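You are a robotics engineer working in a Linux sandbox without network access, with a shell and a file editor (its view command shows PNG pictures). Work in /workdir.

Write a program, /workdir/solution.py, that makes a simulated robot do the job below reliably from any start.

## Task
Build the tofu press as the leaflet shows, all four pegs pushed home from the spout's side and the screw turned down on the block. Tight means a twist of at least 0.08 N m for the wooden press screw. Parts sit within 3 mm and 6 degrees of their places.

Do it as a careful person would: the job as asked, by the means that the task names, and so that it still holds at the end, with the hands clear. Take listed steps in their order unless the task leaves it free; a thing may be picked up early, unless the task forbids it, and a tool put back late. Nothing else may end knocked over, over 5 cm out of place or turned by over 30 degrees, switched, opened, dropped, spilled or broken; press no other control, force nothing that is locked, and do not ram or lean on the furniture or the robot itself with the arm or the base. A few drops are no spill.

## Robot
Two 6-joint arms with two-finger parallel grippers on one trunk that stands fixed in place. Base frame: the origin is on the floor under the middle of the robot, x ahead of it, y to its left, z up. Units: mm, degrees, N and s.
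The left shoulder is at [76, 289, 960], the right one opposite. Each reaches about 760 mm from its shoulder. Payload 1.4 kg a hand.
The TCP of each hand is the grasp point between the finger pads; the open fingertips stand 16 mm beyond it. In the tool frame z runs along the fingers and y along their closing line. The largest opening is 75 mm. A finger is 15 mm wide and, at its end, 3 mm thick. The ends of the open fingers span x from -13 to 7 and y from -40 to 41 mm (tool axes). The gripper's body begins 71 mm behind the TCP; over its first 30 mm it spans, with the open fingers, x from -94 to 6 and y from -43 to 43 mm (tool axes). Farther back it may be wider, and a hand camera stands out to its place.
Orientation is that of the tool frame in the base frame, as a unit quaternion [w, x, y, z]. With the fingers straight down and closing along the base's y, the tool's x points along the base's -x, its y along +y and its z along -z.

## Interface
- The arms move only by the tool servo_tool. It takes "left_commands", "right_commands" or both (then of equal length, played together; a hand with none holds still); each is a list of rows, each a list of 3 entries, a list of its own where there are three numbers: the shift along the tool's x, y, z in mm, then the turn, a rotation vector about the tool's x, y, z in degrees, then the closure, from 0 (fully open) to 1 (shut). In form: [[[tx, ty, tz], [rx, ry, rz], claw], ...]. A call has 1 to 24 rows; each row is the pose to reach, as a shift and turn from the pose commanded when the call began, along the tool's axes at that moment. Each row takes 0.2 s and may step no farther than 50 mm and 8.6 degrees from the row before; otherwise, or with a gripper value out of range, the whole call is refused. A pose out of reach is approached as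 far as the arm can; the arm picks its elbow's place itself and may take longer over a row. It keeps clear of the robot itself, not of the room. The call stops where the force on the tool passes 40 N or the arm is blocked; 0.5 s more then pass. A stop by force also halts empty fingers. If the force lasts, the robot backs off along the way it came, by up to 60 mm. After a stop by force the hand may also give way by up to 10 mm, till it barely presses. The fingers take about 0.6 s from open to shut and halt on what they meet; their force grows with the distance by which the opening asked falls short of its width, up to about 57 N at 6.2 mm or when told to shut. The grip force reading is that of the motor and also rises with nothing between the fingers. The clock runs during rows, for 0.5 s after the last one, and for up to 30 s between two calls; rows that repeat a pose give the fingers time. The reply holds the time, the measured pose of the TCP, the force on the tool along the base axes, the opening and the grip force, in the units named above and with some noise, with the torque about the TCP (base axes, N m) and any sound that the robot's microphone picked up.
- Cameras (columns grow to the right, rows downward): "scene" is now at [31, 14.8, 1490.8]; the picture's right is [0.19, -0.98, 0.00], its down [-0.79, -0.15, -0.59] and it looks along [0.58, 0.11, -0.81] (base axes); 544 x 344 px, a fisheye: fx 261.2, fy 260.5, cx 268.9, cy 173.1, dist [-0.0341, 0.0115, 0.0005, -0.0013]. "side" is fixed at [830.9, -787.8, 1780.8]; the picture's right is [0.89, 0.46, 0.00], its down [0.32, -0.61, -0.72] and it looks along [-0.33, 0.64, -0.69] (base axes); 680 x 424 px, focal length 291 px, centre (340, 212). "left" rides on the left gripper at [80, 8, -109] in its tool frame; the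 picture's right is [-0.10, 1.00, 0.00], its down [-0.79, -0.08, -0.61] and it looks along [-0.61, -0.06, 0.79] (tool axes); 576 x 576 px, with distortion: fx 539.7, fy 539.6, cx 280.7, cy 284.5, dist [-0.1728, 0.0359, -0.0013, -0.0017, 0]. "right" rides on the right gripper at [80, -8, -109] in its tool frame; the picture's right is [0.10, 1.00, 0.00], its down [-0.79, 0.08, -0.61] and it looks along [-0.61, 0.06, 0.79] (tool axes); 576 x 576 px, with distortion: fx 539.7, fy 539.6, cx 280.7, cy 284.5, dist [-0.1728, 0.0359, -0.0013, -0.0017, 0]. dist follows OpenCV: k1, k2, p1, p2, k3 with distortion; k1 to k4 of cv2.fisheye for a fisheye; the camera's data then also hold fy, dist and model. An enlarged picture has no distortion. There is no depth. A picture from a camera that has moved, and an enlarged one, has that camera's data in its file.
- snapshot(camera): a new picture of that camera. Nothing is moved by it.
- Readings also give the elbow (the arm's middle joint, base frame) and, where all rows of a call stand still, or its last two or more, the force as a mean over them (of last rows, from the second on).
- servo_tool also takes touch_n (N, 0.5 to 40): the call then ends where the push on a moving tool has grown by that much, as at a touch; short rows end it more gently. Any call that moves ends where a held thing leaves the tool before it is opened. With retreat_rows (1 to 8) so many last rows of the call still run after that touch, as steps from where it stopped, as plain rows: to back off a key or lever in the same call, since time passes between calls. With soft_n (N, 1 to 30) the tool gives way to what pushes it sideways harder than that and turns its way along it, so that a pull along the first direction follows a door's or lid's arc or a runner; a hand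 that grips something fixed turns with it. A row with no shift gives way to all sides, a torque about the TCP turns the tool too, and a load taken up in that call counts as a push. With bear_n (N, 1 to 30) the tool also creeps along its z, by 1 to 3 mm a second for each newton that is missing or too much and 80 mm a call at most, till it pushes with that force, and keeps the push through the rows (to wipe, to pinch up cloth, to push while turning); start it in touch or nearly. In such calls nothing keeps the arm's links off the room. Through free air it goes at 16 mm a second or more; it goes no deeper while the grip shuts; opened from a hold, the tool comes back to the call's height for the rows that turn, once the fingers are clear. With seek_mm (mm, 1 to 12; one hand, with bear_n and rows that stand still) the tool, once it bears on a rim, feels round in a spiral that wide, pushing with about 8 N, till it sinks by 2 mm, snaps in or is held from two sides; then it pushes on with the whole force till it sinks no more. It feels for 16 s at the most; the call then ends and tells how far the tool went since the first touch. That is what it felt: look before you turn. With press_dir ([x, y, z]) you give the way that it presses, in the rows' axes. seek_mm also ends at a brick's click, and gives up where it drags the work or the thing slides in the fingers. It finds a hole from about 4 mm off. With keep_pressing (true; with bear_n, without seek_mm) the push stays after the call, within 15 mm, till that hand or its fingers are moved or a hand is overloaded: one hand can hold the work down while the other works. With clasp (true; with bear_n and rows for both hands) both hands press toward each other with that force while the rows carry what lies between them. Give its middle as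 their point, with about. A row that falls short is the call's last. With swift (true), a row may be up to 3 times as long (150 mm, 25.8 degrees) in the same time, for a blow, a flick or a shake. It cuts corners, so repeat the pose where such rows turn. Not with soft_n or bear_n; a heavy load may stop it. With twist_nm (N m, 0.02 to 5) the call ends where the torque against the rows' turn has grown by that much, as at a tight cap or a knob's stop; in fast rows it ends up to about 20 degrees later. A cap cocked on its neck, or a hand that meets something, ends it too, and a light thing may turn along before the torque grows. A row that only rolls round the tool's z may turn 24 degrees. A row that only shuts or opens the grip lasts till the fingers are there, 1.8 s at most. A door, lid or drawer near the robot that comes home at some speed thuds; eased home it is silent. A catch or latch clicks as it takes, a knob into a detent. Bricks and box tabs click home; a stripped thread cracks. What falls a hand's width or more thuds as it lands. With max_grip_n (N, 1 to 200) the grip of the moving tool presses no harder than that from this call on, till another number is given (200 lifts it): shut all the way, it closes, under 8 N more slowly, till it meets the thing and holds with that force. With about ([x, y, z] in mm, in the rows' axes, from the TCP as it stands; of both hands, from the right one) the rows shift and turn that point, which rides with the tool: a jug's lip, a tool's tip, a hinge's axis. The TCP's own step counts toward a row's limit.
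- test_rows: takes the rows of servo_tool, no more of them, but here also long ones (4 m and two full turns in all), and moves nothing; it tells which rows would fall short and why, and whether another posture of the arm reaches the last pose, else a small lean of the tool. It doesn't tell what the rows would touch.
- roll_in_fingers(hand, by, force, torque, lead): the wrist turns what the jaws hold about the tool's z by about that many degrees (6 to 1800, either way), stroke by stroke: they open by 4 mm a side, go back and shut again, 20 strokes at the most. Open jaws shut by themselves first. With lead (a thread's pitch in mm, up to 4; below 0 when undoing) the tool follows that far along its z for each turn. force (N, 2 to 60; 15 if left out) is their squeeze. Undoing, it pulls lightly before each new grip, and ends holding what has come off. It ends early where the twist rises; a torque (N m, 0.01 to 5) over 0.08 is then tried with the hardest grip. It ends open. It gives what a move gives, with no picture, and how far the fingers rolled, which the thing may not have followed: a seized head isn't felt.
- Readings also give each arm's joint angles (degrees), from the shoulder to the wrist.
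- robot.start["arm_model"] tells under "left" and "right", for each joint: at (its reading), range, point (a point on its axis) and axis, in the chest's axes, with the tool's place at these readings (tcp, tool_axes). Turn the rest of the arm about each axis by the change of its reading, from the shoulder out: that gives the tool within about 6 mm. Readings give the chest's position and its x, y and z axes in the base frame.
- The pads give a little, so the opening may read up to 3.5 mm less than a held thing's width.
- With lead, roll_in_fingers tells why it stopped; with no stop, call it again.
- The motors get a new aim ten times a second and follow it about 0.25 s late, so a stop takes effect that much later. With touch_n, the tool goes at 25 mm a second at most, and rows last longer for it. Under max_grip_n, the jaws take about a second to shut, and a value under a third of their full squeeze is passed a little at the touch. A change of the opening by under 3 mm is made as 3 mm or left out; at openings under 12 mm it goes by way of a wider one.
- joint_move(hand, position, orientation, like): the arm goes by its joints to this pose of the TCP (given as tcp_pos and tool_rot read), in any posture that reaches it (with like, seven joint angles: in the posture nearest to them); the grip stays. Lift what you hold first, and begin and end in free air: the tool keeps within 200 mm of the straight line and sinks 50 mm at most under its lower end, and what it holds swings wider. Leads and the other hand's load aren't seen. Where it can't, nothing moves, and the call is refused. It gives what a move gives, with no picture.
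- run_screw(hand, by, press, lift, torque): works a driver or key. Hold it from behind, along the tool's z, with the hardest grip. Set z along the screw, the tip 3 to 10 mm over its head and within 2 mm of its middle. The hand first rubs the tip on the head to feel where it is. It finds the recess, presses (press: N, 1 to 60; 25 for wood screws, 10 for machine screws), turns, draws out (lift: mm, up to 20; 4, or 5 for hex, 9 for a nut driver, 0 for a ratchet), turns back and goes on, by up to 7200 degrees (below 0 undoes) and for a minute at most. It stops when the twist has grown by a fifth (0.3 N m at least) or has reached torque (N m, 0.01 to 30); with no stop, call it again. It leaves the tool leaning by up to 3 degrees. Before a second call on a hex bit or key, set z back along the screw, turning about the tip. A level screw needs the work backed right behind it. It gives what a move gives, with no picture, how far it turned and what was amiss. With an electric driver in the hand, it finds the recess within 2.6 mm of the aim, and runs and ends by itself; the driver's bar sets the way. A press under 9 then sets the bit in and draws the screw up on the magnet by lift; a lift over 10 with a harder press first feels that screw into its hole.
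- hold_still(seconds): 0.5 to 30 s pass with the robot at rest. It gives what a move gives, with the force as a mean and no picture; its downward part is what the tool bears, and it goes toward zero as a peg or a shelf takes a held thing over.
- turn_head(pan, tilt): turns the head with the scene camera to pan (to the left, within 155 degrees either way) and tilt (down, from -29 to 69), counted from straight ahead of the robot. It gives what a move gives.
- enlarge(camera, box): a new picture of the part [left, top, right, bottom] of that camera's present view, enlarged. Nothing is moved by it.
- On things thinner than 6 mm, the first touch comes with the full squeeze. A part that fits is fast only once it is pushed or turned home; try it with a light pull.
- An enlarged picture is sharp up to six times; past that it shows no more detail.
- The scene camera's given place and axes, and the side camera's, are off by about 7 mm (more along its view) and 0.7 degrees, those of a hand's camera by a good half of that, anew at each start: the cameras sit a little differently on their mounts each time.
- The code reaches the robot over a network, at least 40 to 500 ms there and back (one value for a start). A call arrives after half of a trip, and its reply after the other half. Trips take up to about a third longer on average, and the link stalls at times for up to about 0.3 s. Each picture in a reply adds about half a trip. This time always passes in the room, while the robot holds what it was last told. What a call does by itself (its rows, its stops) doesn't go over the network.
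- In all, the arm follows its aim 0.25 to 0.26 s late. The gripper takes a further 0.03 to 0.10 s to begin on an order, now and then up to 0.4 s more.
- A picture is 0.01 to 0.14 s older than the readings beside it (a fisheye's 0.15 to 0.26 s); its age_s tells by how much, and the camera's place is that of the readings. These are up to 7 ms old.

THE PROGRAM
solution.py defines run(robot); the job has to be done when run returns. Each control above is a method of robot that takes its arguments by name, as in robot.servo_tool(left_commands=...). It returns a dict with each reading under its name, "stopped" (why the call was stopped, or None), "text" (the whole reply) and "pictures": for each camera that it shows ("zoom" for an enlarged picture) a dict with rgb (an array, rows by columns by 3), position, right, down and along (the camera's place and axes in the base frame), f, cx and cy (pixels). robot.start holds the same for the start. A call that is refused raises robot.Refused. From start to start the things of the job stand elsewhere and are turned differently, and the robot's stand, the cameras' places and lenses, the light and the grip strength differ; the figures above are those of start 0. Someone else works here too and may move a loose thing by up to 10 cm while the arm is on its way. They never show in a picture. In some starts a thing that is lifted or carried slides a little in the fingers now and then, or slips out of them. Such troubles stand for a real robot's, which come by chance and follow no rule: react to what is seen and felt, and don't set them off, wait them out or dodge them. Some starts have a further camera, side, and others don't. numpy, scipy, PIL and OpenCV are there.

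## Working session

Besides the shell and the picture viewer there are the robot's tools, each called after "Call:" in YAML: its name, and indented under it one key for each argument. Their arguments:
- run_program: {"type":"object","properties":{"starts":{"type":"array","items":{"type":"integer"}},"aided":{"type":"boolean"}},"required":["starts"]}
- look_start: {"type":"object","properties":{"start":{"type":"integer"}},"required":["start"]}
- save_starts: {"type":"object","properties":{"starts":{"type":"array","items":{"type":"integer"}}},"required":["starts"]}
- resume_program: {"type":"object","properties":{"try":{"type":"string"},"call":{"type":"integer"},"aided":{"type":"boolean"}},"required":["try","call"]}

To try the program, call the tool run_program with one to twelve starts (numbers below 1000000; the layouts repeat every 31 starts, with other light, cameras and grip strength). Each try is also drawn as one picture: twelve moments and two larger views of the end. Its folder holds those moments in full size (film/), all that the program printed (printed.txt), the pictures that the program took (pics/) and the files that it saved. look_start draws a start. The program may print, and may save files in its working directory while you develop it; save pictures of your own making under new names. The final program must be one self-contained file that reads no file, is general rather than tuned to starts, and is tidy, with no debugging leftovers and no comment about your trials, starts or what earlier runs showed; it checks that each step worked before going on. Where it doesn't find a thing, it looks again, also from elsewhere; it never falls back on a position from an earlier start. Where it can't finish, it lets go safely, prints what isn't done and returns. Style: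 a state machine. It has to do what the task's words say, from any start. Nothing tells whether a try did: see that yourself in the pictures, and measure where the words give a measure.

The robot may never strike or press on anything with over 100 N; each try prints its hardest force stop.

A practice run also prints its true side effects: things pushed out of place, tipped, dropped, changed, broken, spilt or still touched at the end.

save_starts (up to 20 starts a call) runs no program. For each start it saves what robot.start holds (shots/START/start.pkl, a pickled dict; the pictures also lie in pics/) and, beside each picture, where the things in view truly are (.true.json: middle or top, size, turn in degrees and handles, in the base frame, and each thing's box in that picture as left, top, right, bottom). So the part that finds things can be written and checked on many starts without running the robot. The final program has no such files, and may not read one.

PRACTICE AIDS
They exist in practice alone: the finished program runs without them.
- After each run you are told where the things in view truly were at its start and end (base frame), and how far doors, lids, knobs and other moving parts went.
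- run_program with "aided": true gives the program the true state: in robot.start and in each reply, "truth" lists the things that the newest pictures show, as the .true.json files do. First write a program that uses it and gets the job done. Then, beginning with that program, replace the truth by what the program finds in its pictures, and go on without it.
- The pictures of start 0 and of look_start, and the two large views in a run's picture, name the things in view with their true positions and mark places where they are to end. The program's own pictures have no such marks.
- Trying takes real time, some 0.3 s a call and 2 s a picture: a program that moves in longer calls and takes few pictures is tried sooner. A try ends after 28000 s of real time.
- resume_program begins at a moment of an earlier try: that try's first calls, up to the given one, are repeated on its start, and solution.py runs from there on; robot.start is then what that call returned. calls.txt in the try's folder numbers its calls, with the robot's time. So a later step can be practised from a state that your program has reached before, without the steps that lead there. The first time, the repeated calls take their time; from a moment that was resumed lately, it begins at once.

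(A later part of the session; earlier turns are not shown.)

```bash
cd /workdir && wc -l src/* && cat src/10_geometry.py src/20_parts.py
```

```text
   239 src/10_geometry.py
   168 src/20_parts.py
   355 src/30_belief.py
   279 src/40_arm.py
   173 src/50_survey.py
   194 src/55_world.py
   336 src/60_plan.py
   288 src/70_skills.py
   141 src/80_machine.py
    22 src/e1.py
    48 src/e2.py
    68 src/e3.py
    36 src/e4.py
    38 src/e5.py
    39 src/e6.py
    21 src/e7.py
    25 src/x_base.py
   126 src/x_dev.py
    31 src/x_kin.py
    12 src/x_log.py
    21 src/x_y.py
  2660 total
import collections
import functools
import itertools

import cv2
import numpy as np
from scipy.spatial.transform import Rotation

cv2.setNumThreads(1)
EYE = np.eye(3)
EX, EY, EZ = EYE


# ---------------------------------------------------------------- rigid motions

def vec(*values):
    return np.array(values, float)


def unit(v):
    return v / np.maximum(np.linalg.norm(v, axis=-1, keepdims=True), 1e-9)


def turn(v):
    """Rotation matrix of a rotation vector in degrees."""
    return cv2.Rodrigues(np.radians(np.asarray(v, float)))[0]


def turn_of(R):
    """Rotation vector, in degrees, of a rotation matrix."""
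    return np.degrees(Rotation.from_matrix(R[..., :3, :3]).as_rotvec())


def frame(p=(0, 0, 0), R=EYE):
    T = np.eye(4)
    T[:3, :3], T[:3, 3] = R, p
    return T


def inverse(T):
    return frame(-T[:3, :3].T @ T[:3, 3], T[:3, :3].T)


def carry(T, points):
    return points @ T[:3, :3].T + T[:3, 3]


def shifted(T, v):
    return frame(T[:3, 3] + v, T[:3, :3])


def turned(T, v, pivot=None):
    pivot = T[:3, 3] if pivot is None else pivot
    R = turn(v)
    return frame(pivot + R @ (T[:3, 3] - pivot), R @ T[:3, :3])


def gap(a, b):
    """Shift and turn that lead from pose a to pose b."""
    return b[:3, 3] - a[:3, 3], turn_of(b[:3, :3] @ a[:3, :3].T)


def between(a, b, share):
    shift, rot = gap(a, b)
    return shifted(turned(a, rot * share), shift * share)


def skew(v):
    return np.array([[0, -v[2], v[1]], [v[2], 0, -v[0]], [-v[1], v[0], 0.0]])


def heading(v):
    return np.degrees(np.arctan2(v[1], v[0]))


def length(v):
    return float(np.linalg.norm(v))


# ---------------------------------------------------------------- shapes

def box(x, y, z):
    """Corners of a box; a single number stands for a span about zero."""
    return np.array([(-s, s) if np.isscalar(s) else sorted(s) for s in (x, y, z)], float).T


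class Shape:
    """Boxes less cut-out boxes, with round rods and the rims of drilled holes.

    A rod is (axis, start point, length, radius at the start, radius at the end);
    a rim is (axis, centre, radius, sign of the face's normal).
    """
    STEP = 1.5

    def __init__(self, tint, add=(), cut=(), rods=(), rims=(), rounding=0.0):
        self.tint, self.rods, self.rounding = tint, rods, rounding
        self.boxes = np.zeros((0, 2, 3))
        rows = self._carve(np.array(add), np.array(cut).reshape(-1, 2, 3)) if add else []
        for axis, centre, radius, sign in rims:
            rows.append(self._circle(axis, centre, radius, sign, -1))
        self.hull = list(self.boxes)
        for axis, start, size, r0, r1 in rods:
            end = start + EYE[axis] * size
            for point, radius, sign in ((start, r0, -1), (end, r1, 1)):
                if not any(a == axis and length(s + EYE[a] * n * (sign < 0) - point) < 0.1
                           and abs((q1 if sign < 0 else q0) - radius) < 0.1 for a, s, n, q0, q1 in rods):
                    rows.append(self._circle(axis, point, radius, sign, 1))
            side = (1 - EYE[axis]) * max(r0, r1)
            self.hull.append(np.array([start - side, end + side]))
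        self.hull = np.array(self.hull)
        self.lo, self.hi = self.hull[:, 0].min(0), self.hull[:, 1].max(0)
        self.corners = np.array(list(itertools.product(*zip(self.lo, self.hi))))
        self.edges = np.vstack(rows)

    @staticmethod
    def _rows(points, tangent, first, second, convex):
        """Edge samples: point, tangent, both faces' normals, convexity, running number."""
        rows = np.zeros((len(points), 14))
        rows[:, 0:3], rows[:, 3:6], rows[:, 6:9], rows[:, 9:12] = points, tangent, first, second
        rows[:, 12], rows[:, 13] = convex, np.arange(len(points))
        return rows

    def _circle(self, axis, centre, radius, sign, outward):
        angle = np.linspace(0, 2 * np.pi, int(2 * np.pi * radius / self.STEP), endpoint=False)[:, None]
        radial = np.cos(angle) * EYE[(axis + 1) % 3] + np.sin(angle) * EYE[(axis + 2) % 3]
        return self._rows(centre + radius * radial, np.cross(EYE[axis], radial), sign * EYE[axis], outward * radial, 1)

    def _carve(self, add, cut):
        grid = [np.unique(np.concatenate([add[:, :, a].ravel(), cut[:, :, a].ravel()])) for a in range(3)]
        middles = np.stack(np.meshgrid(*[(g[1:] + g[:-1]) / 2 for g in grid], indexing="ij"), -1)[..., None, :]
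        full = (((middles > add[:, 0]) & (middles < add[:, 1])).all(-1).any(-1)
                & ~((middles > cut[:, 0]) & (middles < cut[:, 1])).all(-1).any(-1))
        todo, boxes = full.copy(), []
        while todo.any():
            lo = np.argwhere(todo)[0]
            hi = lo + 1
            for a in (1, 0, 2):
                for end, step in ((hi, 1), (lo, -1)):
                    while 0 <= end[a] + step <= full.shape[a]:
                        end[a] += step
                        if not full[tuple(map(slice, lo, hi))].all():
                            end[a] -= step
                            break
            todo[tuple(map(slice, lo, hi))] = False
            boxes.append([[grid[a][end[a]] for a in range(3)] for end in (lo, hi)])
        self.boxes = np.array(boxes)
        rows, padded = [], np.pad(full, 1)
        for a in range(3):
            b, c = (a + 1) % 3, (a + 2) % 3
            cells = padded.transpose(a, b, c)[1:-1]
            for j, k in itertools.product(range(len(grid[b])), range(len(grid[c]))):
                around = cells[:, j:j + 2, k:k + 2].reshape(-1, 4)
                for code, run in itertools.groupby(range(len(around)), lambda i: tuple(around[i])):
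                    run = list(run)
                    if sum(code) not in (1, 3):
                        continue
                    convex = sum(code) == 1
                    odd, sign = code.index(convex), -1 if convex else 1
                    along = np.arange(grid[a][run[0]] + 1 + self.rounding,
                                      grid[a][run[-1] + 1] - 0.99 - self.rounding, self.STEP)
                    points = along[:, None] * EYE[a] + grid[b][j] * EYE[b] + grid[c][k] * EYE[c]
                    rows.append(self._rows(points, EYE[a], sign * (odd // 2 * 2 - 1) * EYE[b],
                                           sign * (odd % 2 * 2 - 1) * EYE[c], convex))
        return rows

    def outline(self, eye):
        """Edge samples that face an eye given in the shape's frame; column 12 then marks outline edges."""
        rows = self.edges
        sight = unit(eye - rows[:, :3])
        first, second = (sight * rows[:, 6:9]).sum(1), (sight * rows[:, 9:12]).sum(1)
        convex = rows[:, 12] > 0
        crease = np.minimum(first, second) > 0.06
        keep = np.where(convex, np.maximum(first, second) > 0.06, crease)
        if self.rounding:
            keep &= ~crease
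        rows = rows[keep]
        rows[:, 12] = ~crease[keep]
        if self.rounding:
            soft = np.flatnonzero((np.abs(rows[:, 3:6]).max(1) == 1) & (np.abs(rows[:, :2]).max(1) >= self.boxes[0, 1, 0]))
            corner, normal = rows[soft, 6:9] + rows[soft, 9:12], unit(np.cross(rows[soft, 3:6], eye - rows[soft, :3]))
            normal *= np.sign((normal * corner).sum(1, keepdims=True))
            rows[soft, :3] += self.rounding * (normal - corner)
            rows[soft, 6:9] = rows[soft, 9:12] = self.rounding * normal
        parts = [rows]
        for axis, start, size, r0, r1 in self.rods:
            away = (eye - start) * (1 - EYE[axis])
            if length(away) < 1.5 * max(r0, r1):
                continue
            share = np.arange(0.75, size, self.STEP)[:, None] / size
            cosine = (r0 + r1) / 2 / length(away)
            for sign in (-1, 1):
                normal = unit(away) * cosine + sign * np.sqrt(1 - cosine ** 2) * np.cross(EYE[axis], unit(away))
                points = start + share * size * EYE[axis] + (r0 + share * (r1 - r0)) * normal
                parts.append(self._rows(points, unit(size * EYE[axis] + (r1 - r0) * normal), normal, normal, 1))
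        return np.vstack(parts)

    def hides(self, eye, points):
        """Which of the points this shape hides from the eye, all in the shape's frame."""
        rays = (points - eye).astype(np.float32)
        rays[np.abs(rays) < 1e-6] = 1e-6
        hidden = np.zeros(len(points), bool)
        near = np.flatnonzero(pierced(np.array([[self.lo, self.hi]]) - eye, rays))
        rays = rays[near]
        if len(self.boxes):
            hidden[near] = pierced(self.boxes - eye, rays)
        for axis, start, size, r0, r1 in self.rods:
            flat, offset = rays * (1 - EYE[axis]), (eye - start) * (1 - EYE[axis])
            a, b = (flat * flat).sum(1), flat @ offset
            root = b * b - a * (offset @ offset - (min(r0, r1) - 0.2) ** 2)
            spread = np.sqrt(np.maximum(root, 0))
            ends = (start[axis] + vec(0, size)[:, None] - eye[axis]) / rays[:, axis]
            enter, leave = np.maximum((-b - spread) / a, ends.min(0)), np.minimum((-b + spread) / a, ends.max(0))
            hidden[near] |= (root > 0) & (enter < leave) & (enter < 1) & (leave > 0)
        return hidden

    def distance(self, points):
        """Distance of points from the shape's solid, below zero inside."""
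        best = np.full(len(points), np.inf)
        for lo, hi in self.boxes:
            best = np.minimum(best, outside(np.maximum(lo - points, points - hi)))
        for axis, start, size, r0, r1 in self.rods:
            offset = points - start
            radial = np.linalg.norm(offset * (1 - EYE[axis]), axis=1) - max(r0, r1)
            best = np.minimum(best, outside(np.c_[radial, np.maximum(-offset[:, axis], offset[:, axis] - size)]))
        return best


def outside(excess):
    return np.sqrt((np.maximum(excess, 0) ** 2).sum(1)) + np.minimum(excess.max(1), 0)


def pierced(boxes, rays):
    """Which rays from the origin meet one of the boxes before their end."""
    enter, leave = np.float32(0), np.float32(1)
    for a in range(3):
        slope = 1 / rays[:, a, None]
        t0, t1 = slope * boxes[:, 0, a].astype(np.float32), slope * boxes[:, 1, a].astype(np.float32)
        enter, leave = np.maximum(enter, np.minimum(t0, t1)), np.minimum(leave, np.maximum(t0, t1))
    return (enter < leave).any(1)


# ---------------------------------------------------------------- the kit
# Each part's frame has z up as it sits in the finished press, x away from the spout
# and y along the base. A peg's x runs from its head to its tip.

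BOTH = (-1, 1)
GROOVE_X, SLOT_Y, SOCKET_Y = 46.0, 71.0, 125.0
BASE_WEIGHT, FEET, PITCH = 11.0, 3.0, 6.0

BASE = Shape(
    "honey",
    add=[box(85, 155, (0, 26)), box((-108, -85), 13, (6, 19))]
    + [box(20.7, (s * 100.3, s * 149.7), (26, 59)) for s in BOTH],
    cut=[box((s * 39.3, s * 52.7), 95.7, (18, 26)) for s in BOTH]
    + [box(10.7, (s * 107.3, s * 142.7), (18, 59)) for s in BOTH] + [box((-108, 30), 6, (12, 26))],
    rims=[(0, vec(-20.7, s * SOCKET_Y, 43), 4.6, -1) for s in BOTH])
LONG_BOARD = Shape(
    "pale", add=[box(6, 95, (0, 68))], cut=[box(6, (s * 64.3, s * 77.7), (37, 68)) for s in BOTH],
    rims=[(0, vec(6 * s, y, z), 1.7, s) for s in BOTH for y in (-45, -15, 15, 45) for z in (26.3, 46.3)])
END_BOARD = Shape(
    "pale", add=[box(70, 6, (0, 60))], cut=[box((s * 39.3, s * 52.7), 6, (0, 30)) for s in BOTH],
    rims=[(1, vec(x, 6 * s, z), 1.7, s) for s in BOTH for x in (-20, 0, 20) for z in (18.2, 38.2)])
GRATE = Shape("brown", add=[box(39, 64, (0, 16))], cut=[box((s * 7, s * 27), 50, (0, 16)) for s in BOTH])
LID = Shape("pale", add=[box(39, 64, (0, 12)), box(10, 45, (12, 50))],
            rods=[(2, vec(0, 0, 50), 6, 5, 5), (2, vec(0, 0, 56), 3, 5, 3.5)])
BLOCK = Shape("red", rods=[(2, vec(0, 0, 0), 26, 22.6, 22.6)])
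UPRIGHT = Shape("brown", add=[box(10, 17, (0, 109)), box(10, 11, (109, 158))],
                rims=[(0, vec(10 * s, 0, z), 4.7, s) for s in BOTH for z in (25, 136)])
BEAM = Shape("brown", add=[box(21, 150, (0, 22))], cut=[box(10.7, (s * 113.3, s * 136.7), (0, 22)) for s in BOTH],
             rims=[(2, vec(0, 0, 11 + 11 * s), 9.4, s) for s in BOTH])
PEG = Shape("red", rods=[(0, vec(0.5, 0, 0), 19.5, 8.6, 8.6), (0, vec(20, 0, 0), 44, 4.1, 4.1),
                         (0, vec(64, 0, 0), 6, 4.1, 2.7)])
SCREW = Shape("red", add=[box(9, 29, (44, 64))], rounding=3.0,
              rods=[(2, vec(0, 0, 0), 4, 6, 8), (2, vec(0, 0, 4), 40, 8, 8)])

TRAY = ([box(165, 132.5, (0, 7))] + [box((s * 160.5, s * 165), 132.5, (7, 10)) for s in BOTH]
        + [box(165, (s * 128, s * 132.5), (7, 10)) for s in BOTH])
RACKS = [(x, 42.3 + s * 25) for x in (-30, 25) for s in BOTH] + [(x, s * 50 - 3) for x in (80, 135) for s in BOTH]
LEFT_TRAY = Shape(
    "green", add=TRAY + [box((-125, -89), (-105.5, -69.5), (7, 26.3)), box((-98, -88), (-45, 119), (7, 11.1))]
    + [box((x + s * 7.7, x + s * 15), (y - 9, y + 9), (7, 21)) for x, y in RACKS for s in BOTH],
    rims=[(2, vec(-107, -87.4, 26.3), 9.8, 1)])
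RIGHT_TRAY = Shape("green", add=TRAY)


def leaflet_room(wings):
    """The room that the leaflet may take up behind the base's first place; beside the base it begins farther back."""
    return Shape("paper", add=[box((front + 0.2 * z, 320), half, (z, z + 50))
                               for z in range(0, 300, 50) for front, half in ((108, 170), (max(wings, 108), 240))])


class Finger(Shape):
    """A wedge whose pad is the plane y = 0 and which thickens toward one side."""
    PROFILE = np.array([(-52, -92, 24.0), (-42, -69, 20.3), (-31, -49, 15.8), (-10, -27, 7.5), (3, -16, 5.2), (16, -5, 2.6)])
    OUTLINE = np.array([(6.95, 22.87, -48.05), (6.9, 15.34, -29.98), (6.78, 7.61, -11.28), (6.52, 4.52, 6.94),
                        (6.84, 2.6, 16.09), (6.19, 0.03, 15.93), (-4.15, 0.01, 15.92), (-16.35, 0.05, 2.72),
                        (-26.76, 0.72, -8.88), (-43.4, 1.86, -27.2)])

    def __init__(self, side):
        z, back, thick = self.PROFILE.T
        levels = np.linspace(z[0], z[-1], 13)
        add = [box((np.interp(a, z, back), 7), (0, side * np.interp(a, z, thick)), (a, b))
               for a, b in zip(levels, levels[1:])]
        super().__init__("finger", add + [box((-94, 9), (0, side * 25), (-71, z[0]))])
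        line, rows = self.OUTLINE * (1, side, 1), []
        for a, b in zip(line, line[1:]):
            share = np.arange(0.75, length(b - a), self.STEP)[:, None] / length(b - a)
            outward = unit(np.cross(a - vec(80, 0, -109), b - a)) * side
            rows.append(self._rows(a + share * (b - a), unit(b - a), outward, outward, 1))
        self.edges = np.vstack(rows)

    def outline(self, eye):
        return self.edges.copy()


FINGERS = [Finger(side) for side in BOTH]
PALM = Shape("finger", add=[box((-94, 11), 60, (-110, -60))])
CUFF = Shape("finger", rods=[(2, vec(-44, 0, -250), 160, 34, 34)], add=[box((50, 105), 30, (-140, -90))])
LIMB = Shape("finger", rods=[(2, vec(0, 0, -35), 330, 42, 42)])


@functools.lru_cache(64)
def hand_balls(width):
    """Balls (centre and radius, in the tool's frame) that stand for a hand with this opening."""
    z, back, thick = Finger.PROFILE.T
    balls = []
    for level in (14.7, 10, 5, 0, -6, -13, -21, -30, -40):
        rear, radius = np.interp(level, z, back), np.interp(level, z, thick) / 2
        for x in np.linspace(rear + radius, 7 - radius, int((7 - rear) / (5 + radius)) + 2):
            balls += [(x, s * (width / 2 + radius), level, radius) for s in BOTH]
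    balls += [(x, s * (width / 2 + 11), -60, 15) for x in (-84, -62, -42, -22, -2) for s in BOTH]
    balls += [(x, y, -84, 18) for x in (-82, -56, -30, -5) for y in (-32, 0, 32)]
    balls += [(-44, 0, level, 40) for level in (-115, -150, -185, -220)]
    return np.array(balls + [(20, 0, -115, 26), (50, 0, -120, 28), (86, -12, -118, 30), (86, 12, -118, 30)])


class Kind:
    """A shape with its weight, the axes that may be up when it rests, its symmetry and the places to grip it.

    A pinch is (point, closing axis, width); the hand may come to it from any side that the part leaves free.
    """

    def __init__(self, name, shape, ups=(EZ,), spin=(2, 1), weight=0.0, pinches=(), depths=(0, 6, 11), yaws=range(0, 360, 10)):
        self.name, self.shape, self.weight, self.pinches, self.depths = name, shape, weight, pinches, depths
        self.centre = (shape.lo + shape.hi) / 2
        axis, count = spin
        self.turns = np.array([turned(np.eye(4), EYE[axis] * 360 * k / count, self.centre) for k in range(count)])
        self.attitudes = []
        for up, yaw in itertools.product(ups, yaws):
            R = turn(yaw * EZ) @ turn(90 * np.cross(up, EZ) + 180 * EX * (up[2] < 0))
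            twins = (R @ self.turns[:, :3, :3])[:, None]
            if not self.attitudes or np.abs(twins - self.attitudes).max((2, 3)).min() > 0.14 * (count > 2) + 1e-3:
                self.attitudes.append(R)
        self.balls = self._fill(shape)
        self.probes = shape.corners if count < 3 else self.centre + (shape.corners[[0, -1]] - self.centre) * EYE[axis]

    @staticmethod
    def _fill(shape):
        """Balls that stand for the part: large ones inside it, and points along its edges."""
        grid = np.stack(np.meshgrid(*[np.linspace(a + 4, b - 4, int((b - a) / 9) + 2) for a, b in zip(shape.lo, shape.hi)]), -1)
        inner = np.c_[grid.reshape(-1, 3), -shape.distance(grid.reshape(-1, 3))]
        inner, rim = inner[inner[:, 3] > 3], shape.edges[shape.edges[:, 13] % 7 == 0, :3]
        return np.vstack([inner[::len(inner) // 60 + 1], np.c_[rim, np.zeros(len(rim))]])

    def resting(self, R, spot):
        """The pose in which the part rests in this attitude with its middle over a spot."""
        low = ((self.shape.corners - self.centre) @ R[2]).min() - FEET * (self.shape is BASE)
        return frame(spot - low * EZ - R @ self.centre, R)

    def steady(self, R):
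        """Whether the part may be left in this attitude."""
        return self.name in ("long board", "end board", "upright", "beam") and R[2, 2] > -0.5 or R[2] @ self.attitudes[0][2] > 0.9

    def grips(self):
        """Tool poses in the part's frame, with the width and the drawback of each."""
        poses, widths, costs = [], [], []
        for point, axis, width in self.pinches:
            balls = hand_balls(width + 7)
            for sign, angle, depth in itertools.product(BOTH, range(0, 360, 10), self.depths):
                along = turn(EYE[axis] * angle)[:, (axis + 1) % 3]
                T = frame(point - depth * along, np.c_[np.cross(sign * EYE[axis], along), sign * EYE[axis], along])
                if all((self.shape.distance(carry(T, balls[:, :3] - back * EZ)) - balls[:, 3]).min() > 1 for back in (0, 12, 25)):
                    poses.append(T)
                    widths.append(width)
                    costs.append(0.12 * depth + 0.015 * length(point - self.centre) + 5 * (width > 60))
        return np.array(poses), np.array(widths), np.array(costs)


SQUARE = range(-24, 25, 3)
KINDS = [
    Kind("left tray", LEFT_TRAY, yaws=SQUARE),
    Kind("right tray", RIGHT_TRAY, yaws=SQUARE),
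    Kind("base", BASE, pinches=[(vec(0, s * SOCKET_Y, 46), 1, 49.4) for s in BOTH], yaws=SQUARE),
    Kind("beam", BEAM, (EZ, EX), (2, 2), 1.7, [(vec(0, y, 12), 0, 42) for y in (0, 25)] + [(vec(0, 25, 11), 2, 22)]),
    Kind("grate", GRATE, (EZ,), (2, 2), 0.8, [(vec(0, y, 8), 0, 14) for y in (0, 14)] + [(vec(0, 57, 8), 1, 14)]),
    Kind("upright", UPRIGHT, (EX, EY, EZ), (2, 2), 0.6,
         [(vec(0, 0, z), 1, 34) for z in (60, 85)] + [(vec(0, 0, z), 0, 20) for z in (65, 95)]),
    Kind("lid", LID, (EZ,), (2, 2), 1.2, [(vec(0, y, 36), 0, 20) for y in (0, 20)]),
    Kind("long board", LONG_BOARD, (EZ, EX, -EZ), (2, 2), 0.9,
         [(vec(0, 86.35, 55), 1, 17.3), (vec(0, 0, 52), 0, 12), (vec(0, 35, 52), 0, 12), (vec(0, 0, 34), 2, 68)]),
    Kind("end board", END_BOARD, (EZ, EY, -EZ), (2, 2), 0.55,
         [(vec(x, 0, 46), 1, 12) for x in (0, 18)] + [(vec(61.35, 0, 12), 0, 17.3), (vec(0, 0, 30), 2, 60)]),
    Kind("screw", SCREW, (EX, EZ, -EZ), (2, 2), 0.2, [(vec(0, 0, 54), 1, 57), (vec(0, 0, 54), 0, 17)]),
    Kind("block", BLOCK, (EZ,), (2, 18), 0.3, [(vec(0, 0, 14), 0, 45.2)]),
    Kind("peg", PEG, (EZ, EX), (0, 24), 0.05, [(vec(11, 0, 0), 1, 16)], (11, 13.5))]
KIND = {kind.name: kind for kind in KINDS}
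```

```bash
cd /workdir && cat src/30_belief.py
```

```text
# ---------------------------------------------------------------- what is known, and how well

class Node:
    """A frame with six uncertain numbers: a shift (mm) and a turn (degrees) in its parent's axes."""

    def __init__(self, belief, name, pose, parent=None, shape=None):
        self.belief, self.name, self.pose, self.parent, self.shape = belief, name, pose, parent, shape
        self.slot = belief.add(self)

    def world(self):
        return self.pose if self.parent is None else self.parent.world() @ self.pose

    def chain(self):
        return [self] + ([] if self.parent is None else self.parent.chain())

    def twist(self, origin):
        """Motion about an origin (mm, radians, world axes) for each of the node's six numbers."""
        axes = EYE if self.parent is None else self.parent.world()[:3, :3]
        spin = np.radians(1) * axes
        return np.block([[axes, skew(self.world()[:3, 3] - origin) @ spin], [0 * EYE, spin]])

    def nudge(self, step):
        self.pose = shifted(turned(self.pose, step[3:]), step[:3])

    @property
    def state(self):
        return self.pose

    @state.setter
    def state(self, pose):
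        self.pose = pose

    def fade(self, share, doubt):
        """Forget part of what is known of a frame that strays about its parent by this much."""
        cov = self.belief.cov
        self.pose = between(np.eye(4), self.pose, share)
        cov[self.slot] *= share
        cov[:, self.slot] *= share
        self.loosen(np.sqrt(1 - share ** 2) * doubt)

    def put(self, pose, doubt, parent=None, pivot=None):
        """Start anew from a world pose, with these standard deviations."""
        self.parent = parent
        self.pose = pose if parent is None else inverse(parent.world()) @ pose
        self.belief.cov[self.slot], self.belief.cov[:, self.slot] = 0, 0
        self.loosen(doubt, pivot)

    def loosen(self, doubt, pivot=None):
        """Add doubt, as six numbers or as columns of them; turns are about the frame's origin or a point of its parent."""
        modes = np.diag(np.array(doubt, float)) if np.ndim(doubt) == 1 else doubt
        if pivot is not None:
            modes[:3, 3:] = np.radians(skew(pivot - self.pose[:3, 3])) @ modes[3:, 3:]
        self.belief.cov[np.ix_(self.slot, self.slot)] += modes @ modes.T


class Fixture(Node):
    """A body whose pose on its parent is not in doubt."""

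    def __init__(self, shape, parent, pose=np.eye(4)):
        self.shape, self.parent, self.pose = shape, parent, pose

    def chain(self):
        return self.parent.chain()


class Belief:
    """One Kalman filter over the poses of the arms, the cameras and the parts."""

    def __init__(self):
        self.nodes, self.cov = [], np.zeros((0, 0))

    def add(self, node):
        self.nodes.append(node)
        self.cov = np.pad(self.cov, (0, 6))
        slot = np.arange(len(self.cov) - 6, len(self.cov))
        self.cov[slot, slot] = 1e-6
        return slot

    def save(self):
        return [node.state for node in self.nodes], self.cov.copy()

    def restore(self, saved):
        for node, state in zip(self.nodes, saved[0]):
            node.state = state
        self.cov = saved[1].copy()

    def nudge(self, step):
        for node in self.nodes:
            if step[node.slot].any():
                node.nudge(step[node.slot])

    def relative(self, node, other, origin):
        """How a node moves against another, about an origin, for each number of the state."""
        rows = np.zeros((6, len(self.cov)))
        for sign, end in ((1, node), (-1, other)):
            for link in ([] if end is None else end.chain()):
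                rows[:, link.slot] += sign * link.twist(origin)
        return rows

    def doubt(self, node, other, point):
        """Standard deviations (mm along the world's axes) of a point of one node against another."""
        rows = self.relative(node, other, point)[:3]
        return np.sqrt(np.diag(rows @ self.cov @ rows.T))

    def gain(self, information):
        """Covariance after measurements with this information matrix."""
        cov = np.linalg.solve(np.eye(len(self.cov)) + self.cov @ information, self.cov)
        return (cov + cov.T) / 2


# ---------------------------------------------------------------- pictures

def camera_pose(data):
    axes = np.c_[data["right"], data["down"], data["along"]]
    return frame(data["position"], Rotation.from_matrix(axes).as_matrix())


def sample(image, x, y):
    shape = x.shape
    x, y = (a.astype(np.float32).reshape(shape[0], -1) for a in (x, y))
    values = cv2.remap(image, x, y, cv2.INTER_LINEAR, borderMode=cv2.BORDER_REPLICATE)
    return values.reshape(shape + image.shape[2:])


class Picture:
    """An undistorted picture, with maps of its wooden colour and of its edges."""
    COARSE = 3

    def __init__(self, data, eye):
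        self.eye, self.f, self.centre = eye, data["f"], vec(data["cx"], data["cy"]) - 0.5
        self.rgb = cv2.GaussianBlur(data["rgb"].astype(np.float32), (0, 0), 0.8)
        self.size = vec(*self.rgb.shape[1::-1])
        red, green, blue = cv2.split(cv2.GaussianBlur(self.rgb, (0, 0), 1.0))
        self.warmth = (red - 0.5 * green - 0.5 * blue) / (red + green + blue + 20)
        self.wood = np.clip((self.warmth - 0.015) / 0.04, 0, 1)
        self.noise = float(np.median(np.linalg.norm(self.rgb[2::6, ::6] - self.rgb[:-2:6, ::6], axis=2)))
        self.maps = None

    def project(self, points):
        eye = self.eye.world()
        local = (points - eye[:3, 3]) @ eye[:3, :3]
        depth = np.maximum(local[..., 2:], 1.0)
        return self.centre + self.f * local[..., :2] / depth, depth[..., 0]

    def holds(self, pixels, margin=4):
        return ((pixels > margin) & (pixels < self.size - 1 - margin)).all(-1)

    def oriented(self):
        """Shrunk maps: edge strength for eight directions, then the wooden colour."""
        if self.maps is None:
            scale = 1 / self.COARSE
            small = cv2.resize(self.rgb, None, fx=scale, fy=scale, interpolation=cv2.INTER_AREA)
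            gx, gy = cv2.Sobel(small, -1, 1, 0, scale=0.25), cv2.Sobel(small, -1, 0, 1, scale=0.25)
            xx, xy, yy = (gx * gx).sum(2), (gx * gy).sum(2), (gy * gy).sum(2)
            norm = xx + yy + (0.16 * small.mean(2)) ** 2 + (2 * self.noise) ** 2 + 4
            maps = []
            for angle in np.arange(8) * np.pi / 4:
                aligned = np.maximum(np.float32(np.cos(angle)) * (xx - yy) + np.float32(2 * np.sin(angle)) * xy, 0)
                strength = (aligned / norm) ** 2
                maps.append(cv2.GaussianBlur(strength, (0, 0), 0.7) - 0.7 * cv2.blur(strength, (11, 11)))
            maps.append(cv2.resize(self.wood, small.shape[1::-1], interpolation=cv2.INTER_AREA))
            self.maps = np.array(maps, np.float32)
        return self.maps

    def edges_near(self, marks, reach):
        """Offsets along each mark's normal at which the picture has edges, and how likely each is the mark's."""
        steps = np.arange(-reach - 2, reach + 3.0)
        x, y = (marks.pixel[:, k, None] + marks.normal[:, k, None] * steps for k in (0, 1))
        dx, dy = -2 * marks.normal[:, 1:], 2 * marks.normal[:, :1]
        profile = (sample(self.rgb, x, y) + sample(self.rgb, x + dx, y + dy) + sample(self.rgb, x - dx, y - dy)) / 3
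        rise = profile[:, 2:] - profile[:, :-2]
        slope = np.sqrt(np.einsum("ijk,ijk->ij", rise, rise))
        before, here, after = slope[:, :-2], slope[:, 1:-1], slope[:, 2:]
        peak = (here > before) & (here >= after)
        offsets = steps[2:-2] + 0.5 * (before - after) / np.minimum(before - 2 * here + after, -1e-3) * peak
        weight = peak * here ** 2 / (here ** 2 + (0.06 * profile[:, 2:-2, 1]) ** 2 + (1.8 * self.noise) ** 2 + 1)
        wood = sample(self.wood, x, y)
        match = np.where(marks.wooden[:, None], wood, 1 - wood)
        light = profile.sum(2)
        darker = np.clip((0.8 * light[:, 4:] - light[:, :-4]) / (0.2 * light[:, 4:] + 1), 0, 1)
        weight *= 0.1 + 0.9 * np.where(marks.dark[:, None], darker, match[:, :-4])
        weight *= np.where(marks.outline[:, None], 1, 0.1 + 0.9 * match[:, 4:])
        hue = profile / (light[..., None] + 20)
        inner, outer = (hue[:, np.clip(np.arange(2, len(steps) - 2) + k, 0, len(steps) - 1)] for k in (-4, 4))
        weight *= np.where(marks.glossy[:, None], np.clip(np.abs(inner - outer).sum(2) / 0.09, 0.2, 1), 1)
        weight *= self.holds(np.stack([x[:, 2:-2], y[:, 2:-2]], -1), 2)
        best = np.argsort(-weight, axis=1)[:, :4]
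        return np.take_along_axis(offsets, best, 1), np.take_along_axis(weight, best, 1)


class Marks:
    """Points on the model's edges that a picture should show."""
    SPACING = 7.0

    def __init__(self, picture, bodies, covers, margin=4):
        self.picture, self.bodies = picture, bodies
        self.origin = picture.eye.world()[:3, 3]
        poses = {body: body.world() for body in [*bodies, *covers]}
        poses = {body: T for body, T in poses.items() if self._in_view(carry(T, body.shape.corners), margin)}
        blocks = [np.zeros((0, 12))]
        for index, body in enumerate(bodies):
            if body in poses:
                blocks.append(self._of_body(index, body, poses[body], margin))
        rows = np.vstack(blocks)
        lifted = rows[:, 0:3] + 0.25 * rows[:, 6:9]
        for body, T in poses.items():
            back = inverse(T)
            hidden = body.shape.hides(carry(back, self.origin), carry(back, lifted))
            if body.shape.tint == "finger" and body in bodies:
                hidden &= rows[:, 11] != bodies.index(body)
            rows, lifted = rows[~hidden], lifted[~hidden]
        self.point, self.outline, self.wooden = rows[:, 0:3], rows[:, 9] > 0, rows[:, 10] > 0
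        self.owner = rows[:, 11].astype(int)
        tints = np.array([body.shape.tint for body in bodies])[self.owner]
        self.dark, self.glossy = tints == "finger", (tints == "red") & self.outline
        self.pixel, self.depth = picture.project(self.point)
        along = unit(picture.project(self.point + 0.1 * rows[:, 3:6])[0] - self.pixel)
        self.normal = np.c_[-along[:, 1], along[:, 0]]
        outward = picture.project(self.point + 0.1 * rows[:, 6:9])[0] - self.pixel
        self.normal *= np.where((outward * self.normal).sum(1) < 0, -1, 1)[:, None]

    def _in_view(self, corners, margin):
        pixels, depth = self.picture.project(corners)
        return depth.max() > 20 and (pixels.max(0) > margin).all() and (pixels.min(0) < self.picture.size - margin).all()

    def _of_body(self, index, body, T, margin):
        rows = body.shape.outline(carry(inverse(T), self.origin))
        points, tangents = carry(T, rows[:, 0:3]), rows[:, 3:6] @ T[:3, :3].T
        pixels, depth = self.picture.project(points)
        pitch = np.linalg.norm(self.picture.project(points + Shape.STEP * tangents)[0] - pixels, axis=1)
        stride = np.maximum(np.round(self.SPACING / np.maximum(pitch, 0.1)), 1)
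        keep = (rows[:, 13] % stride == stride // 2) & (depth > 30) & self.picture.holds(pixels, margin)
        outward = (rows[:, 6:9] + rows[:, 9:12]) @ T[:3, :3].T
        wooden = body.shape.tint not in ("green", "finger")
        return np.c_[points, tangents, outward, rows[:, 12], np.tile([wooden, index], (len(rows), 1))][keep]

    def response(self, belief, direction, chosen=slice(None)):
        """Pixels that each mark moves along a direction for each number of the state."""
        picture, point, owner = self.picture, self.point[chosen], self.owner[chosen]
        slant = (direction * (self.pixel[chosen] - picture.centre)).sum(1) / picture.f
        gradient = np.c_[direction, -slant] @ picture.eye.world()[:3, :3].T * (picture.f / self.depth[chosen, None])
        local = np.c_[gradient, np.cross(point - self.origin, gradient)]
        rows = np.zeros((len(point), len(belief.cov)))
        for index in np.unique(owner):
            own = owner == index
            rows[own] = local[own] @ belief.relative(self.bodies[index], picture.eye, self.origin)
        return rows


class Fit:
    """Fits the belief to the edges in one picture."""
    PIXEL = 2.5

    def __init__(self, belief, picture, bodies, covers=()):
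        self.belief, self.picture, self.bodies, self.covers = belief, picture, list(bodies), covers
        self.moved = np.zeros(len(belief.cov))
        self.after = belief.cov
        self.score, self.count, self.spread = {}, {}, 0.0

    def _solve(self, rows, weight, residual):
        """The further step of the state that weighs these residuals against what was known before."""
        used = np.flatnonzero(np.abs(rows).sum(0) > 1e-9)
        rows, cov = rows[:, used], self.belief.cov
        information = rows.T @ (rows * weight[:, None])
        mixing = np.linalg.inv(np.eye(len(used)) + information @ cov[np.ix_(used, used)])
        spread = cov[:, used] @ mixing
        self.after = cov - spread @ information @ cov[used]
        return spread @ (rows.T @ (weight * residual) + information @ self.moved[used]) - self.moved

    def _apply(self, step):
        self.belief.nudge(step)
        self.moved += step

    def jump(self, rng):
        """Start from a random state that the belief allows."""
        values, axes = np.linalg.eigh(self.belief.cov)
        self._apply(axes @ (np.sqrt(np.maximum(values, 0)) * rng.normal(size=len(values))))

    def search(self, group, least=5.0):
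        """Slide and roll a group's marks over the picture, as far as they are in doubt, to where they fit best."""
        marks = Marks(self.picture, self.bodies, self.covers, margin=-10)
        chosen = np.flatnonzero(np.isin(marks.owner, [self.bodies.index(body) for body in group]))
        if len(chosen) < 12:
            return
        chosen = chosen[::len(chosen) // 260 + 1]
        pixel, normal = marks.pixel[chosen], marks.normal[chosen]
        arm = pixel - pixel.mean(0)
        radius = np.sqrt((arm ** 2).sum(1).mean())
        swirl = np.c_[-arm[:, 1], arm[:, 0]] / radius
        across, down = (marks.response(self.belief, np.tile(e, (len(chosen), 1)), chosen) for e in np.eye(2))
        modes = np.array([across.mean(0), down.mean(0), (swirl[:, 0] @ across + swirl[:, 1] @ down) / len(chosen)])
        cov = modes @ self.after @ modes.T + np.diag([least ** 2, least ** 2, 1.0])
        self.spread = max(self.spread, np.sqrt(cov.diagonal().max()))
        cell, maps = self.picture.COARSE, self.picture.oriented()
        span = np.minimum(np.ceil(2.8 * np.sqrt(np.diag(cov)[:2]) / cell), 40).astype(int)
        pad = span.max() + 30
        maps = np.pad(maps, ((0, 0), (pad, pad), (pad, pad)))
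        maps[8, :pad], maps[8, -pad:], maps[8, :, :pad], maps[8, :, -pad:] = 0.6, 0.6, 0.6, 0.6
        windows = np.lib.stride_tricks.sliding_window_view(maps, (2 * span[1] + 1, 2 * span[0] + 1), (1, 2))
        shifts = np.stack(np.meshgrid(*[np.arange(-s, s + 1.0) * cell for s in span]), -1)
        layer = np.round(np.arctan2(normal[:, 1], normal[:, 0]) * 8 / np.pi).astype(int) % 8
        sign = np.where(marks.wooden[chosen], 1, -1).astype(np.float32)
        turns = min(int(2.5 * np.sqrt(cov[2, 2]) / 4), 7)
        best = (-np.inf, None)
        for roll in np.arange(-turns, turns + 1) * 4.0:
            spot = pixel + roll * swirl
            on, inside = ((np.round((p + 0.5) / cell - 0.5).astype(int) + pad - span) for p in (spot, spot - 4 * normal))
            score = windows[layer, on[:, 1], on[:, 0]].mean(0)
            score += 0.3 * np.tensordot(sign, windows[8, inside[:, 1], inside[:, 0]], 1) / len(sign)
            offset = np.dstack([shifts, np.full(score.shape, roll)])
            score -= 0.006 * np.einsum("ijk,kl,ijl->ij", offset, np.linalg.inv(cov), offset)
            if score.max() > best[0]:
                best = (score.max(), offset.reshape(-1, 3)[score.argmax()])
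        self._hold(modes, best[1])

    def _hold(self, modes, offset):
        cov = self.after
        gain = cov @ modes.T @ np.linalg.inv(modes @ cov @ modes.T + np.diag([1.0, 1.0, 4.0]))
        self._apply(gain @ offset)
        self.after = cov - gain @ modes @ cov

    def refine(self, widths):
        """Pull the marks onto the edges near them, with ever narrower windows (pixels)."""
        for width in widths:
            marks = Marks(self.picture, self.bodies, self.covers)
            if len(marks.point) < 6:
                self.after, self.score, self.count = self.belief.cov, {}, {}
                return
            offsets, likely = self.picture.edges_near(marks, int(2.5 * width + 1))
            rows = marks.response(self.belief, marks.normal)
            step = np.zeros(len(self.moved))
            for narrow in (1.0, 0.8, 0.65):
                share = likely * np.exp(-0.5 * ((offsets - (rows @ step)[:, None]) / (width * narrow)) ** 2)
                total = share.sum(1)
                residual = (share * offsets).sum(1) / (total + 1e-9)
                step = self._solve(rows, total / (total + 0.15) / self.PIXEL ** 2, residual)
            self._apply(step)
        near = (likely * np.exp(-0.5 * ((offsets - (rows @ step)[:, None]) / 1.3) ** 2)).max(1)
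        for index, body in enumerate(self.bodies):
            self.count[body] = int((marks.owner == index).sum())
            self.score[body] = float(near[marks.owner == index].mean()) if self.count[body] else 0.0

    def total(self):
        count = sum(self.count.values())
        return sum(self.score[body] * self.count[body] for body in self.count) / max(count, 1)

    def merit(self, singles):
        """The total, in which some bodies count as much as all the others."""
        scores = [self.score[body] for body in singles if self.count.get(body, 0) >= 10]
        return (self.total() + min(scores + [self.total()])) / 2

    def keep(self):
        self.belief.cov = (self.after + self.after.T) / 2
```

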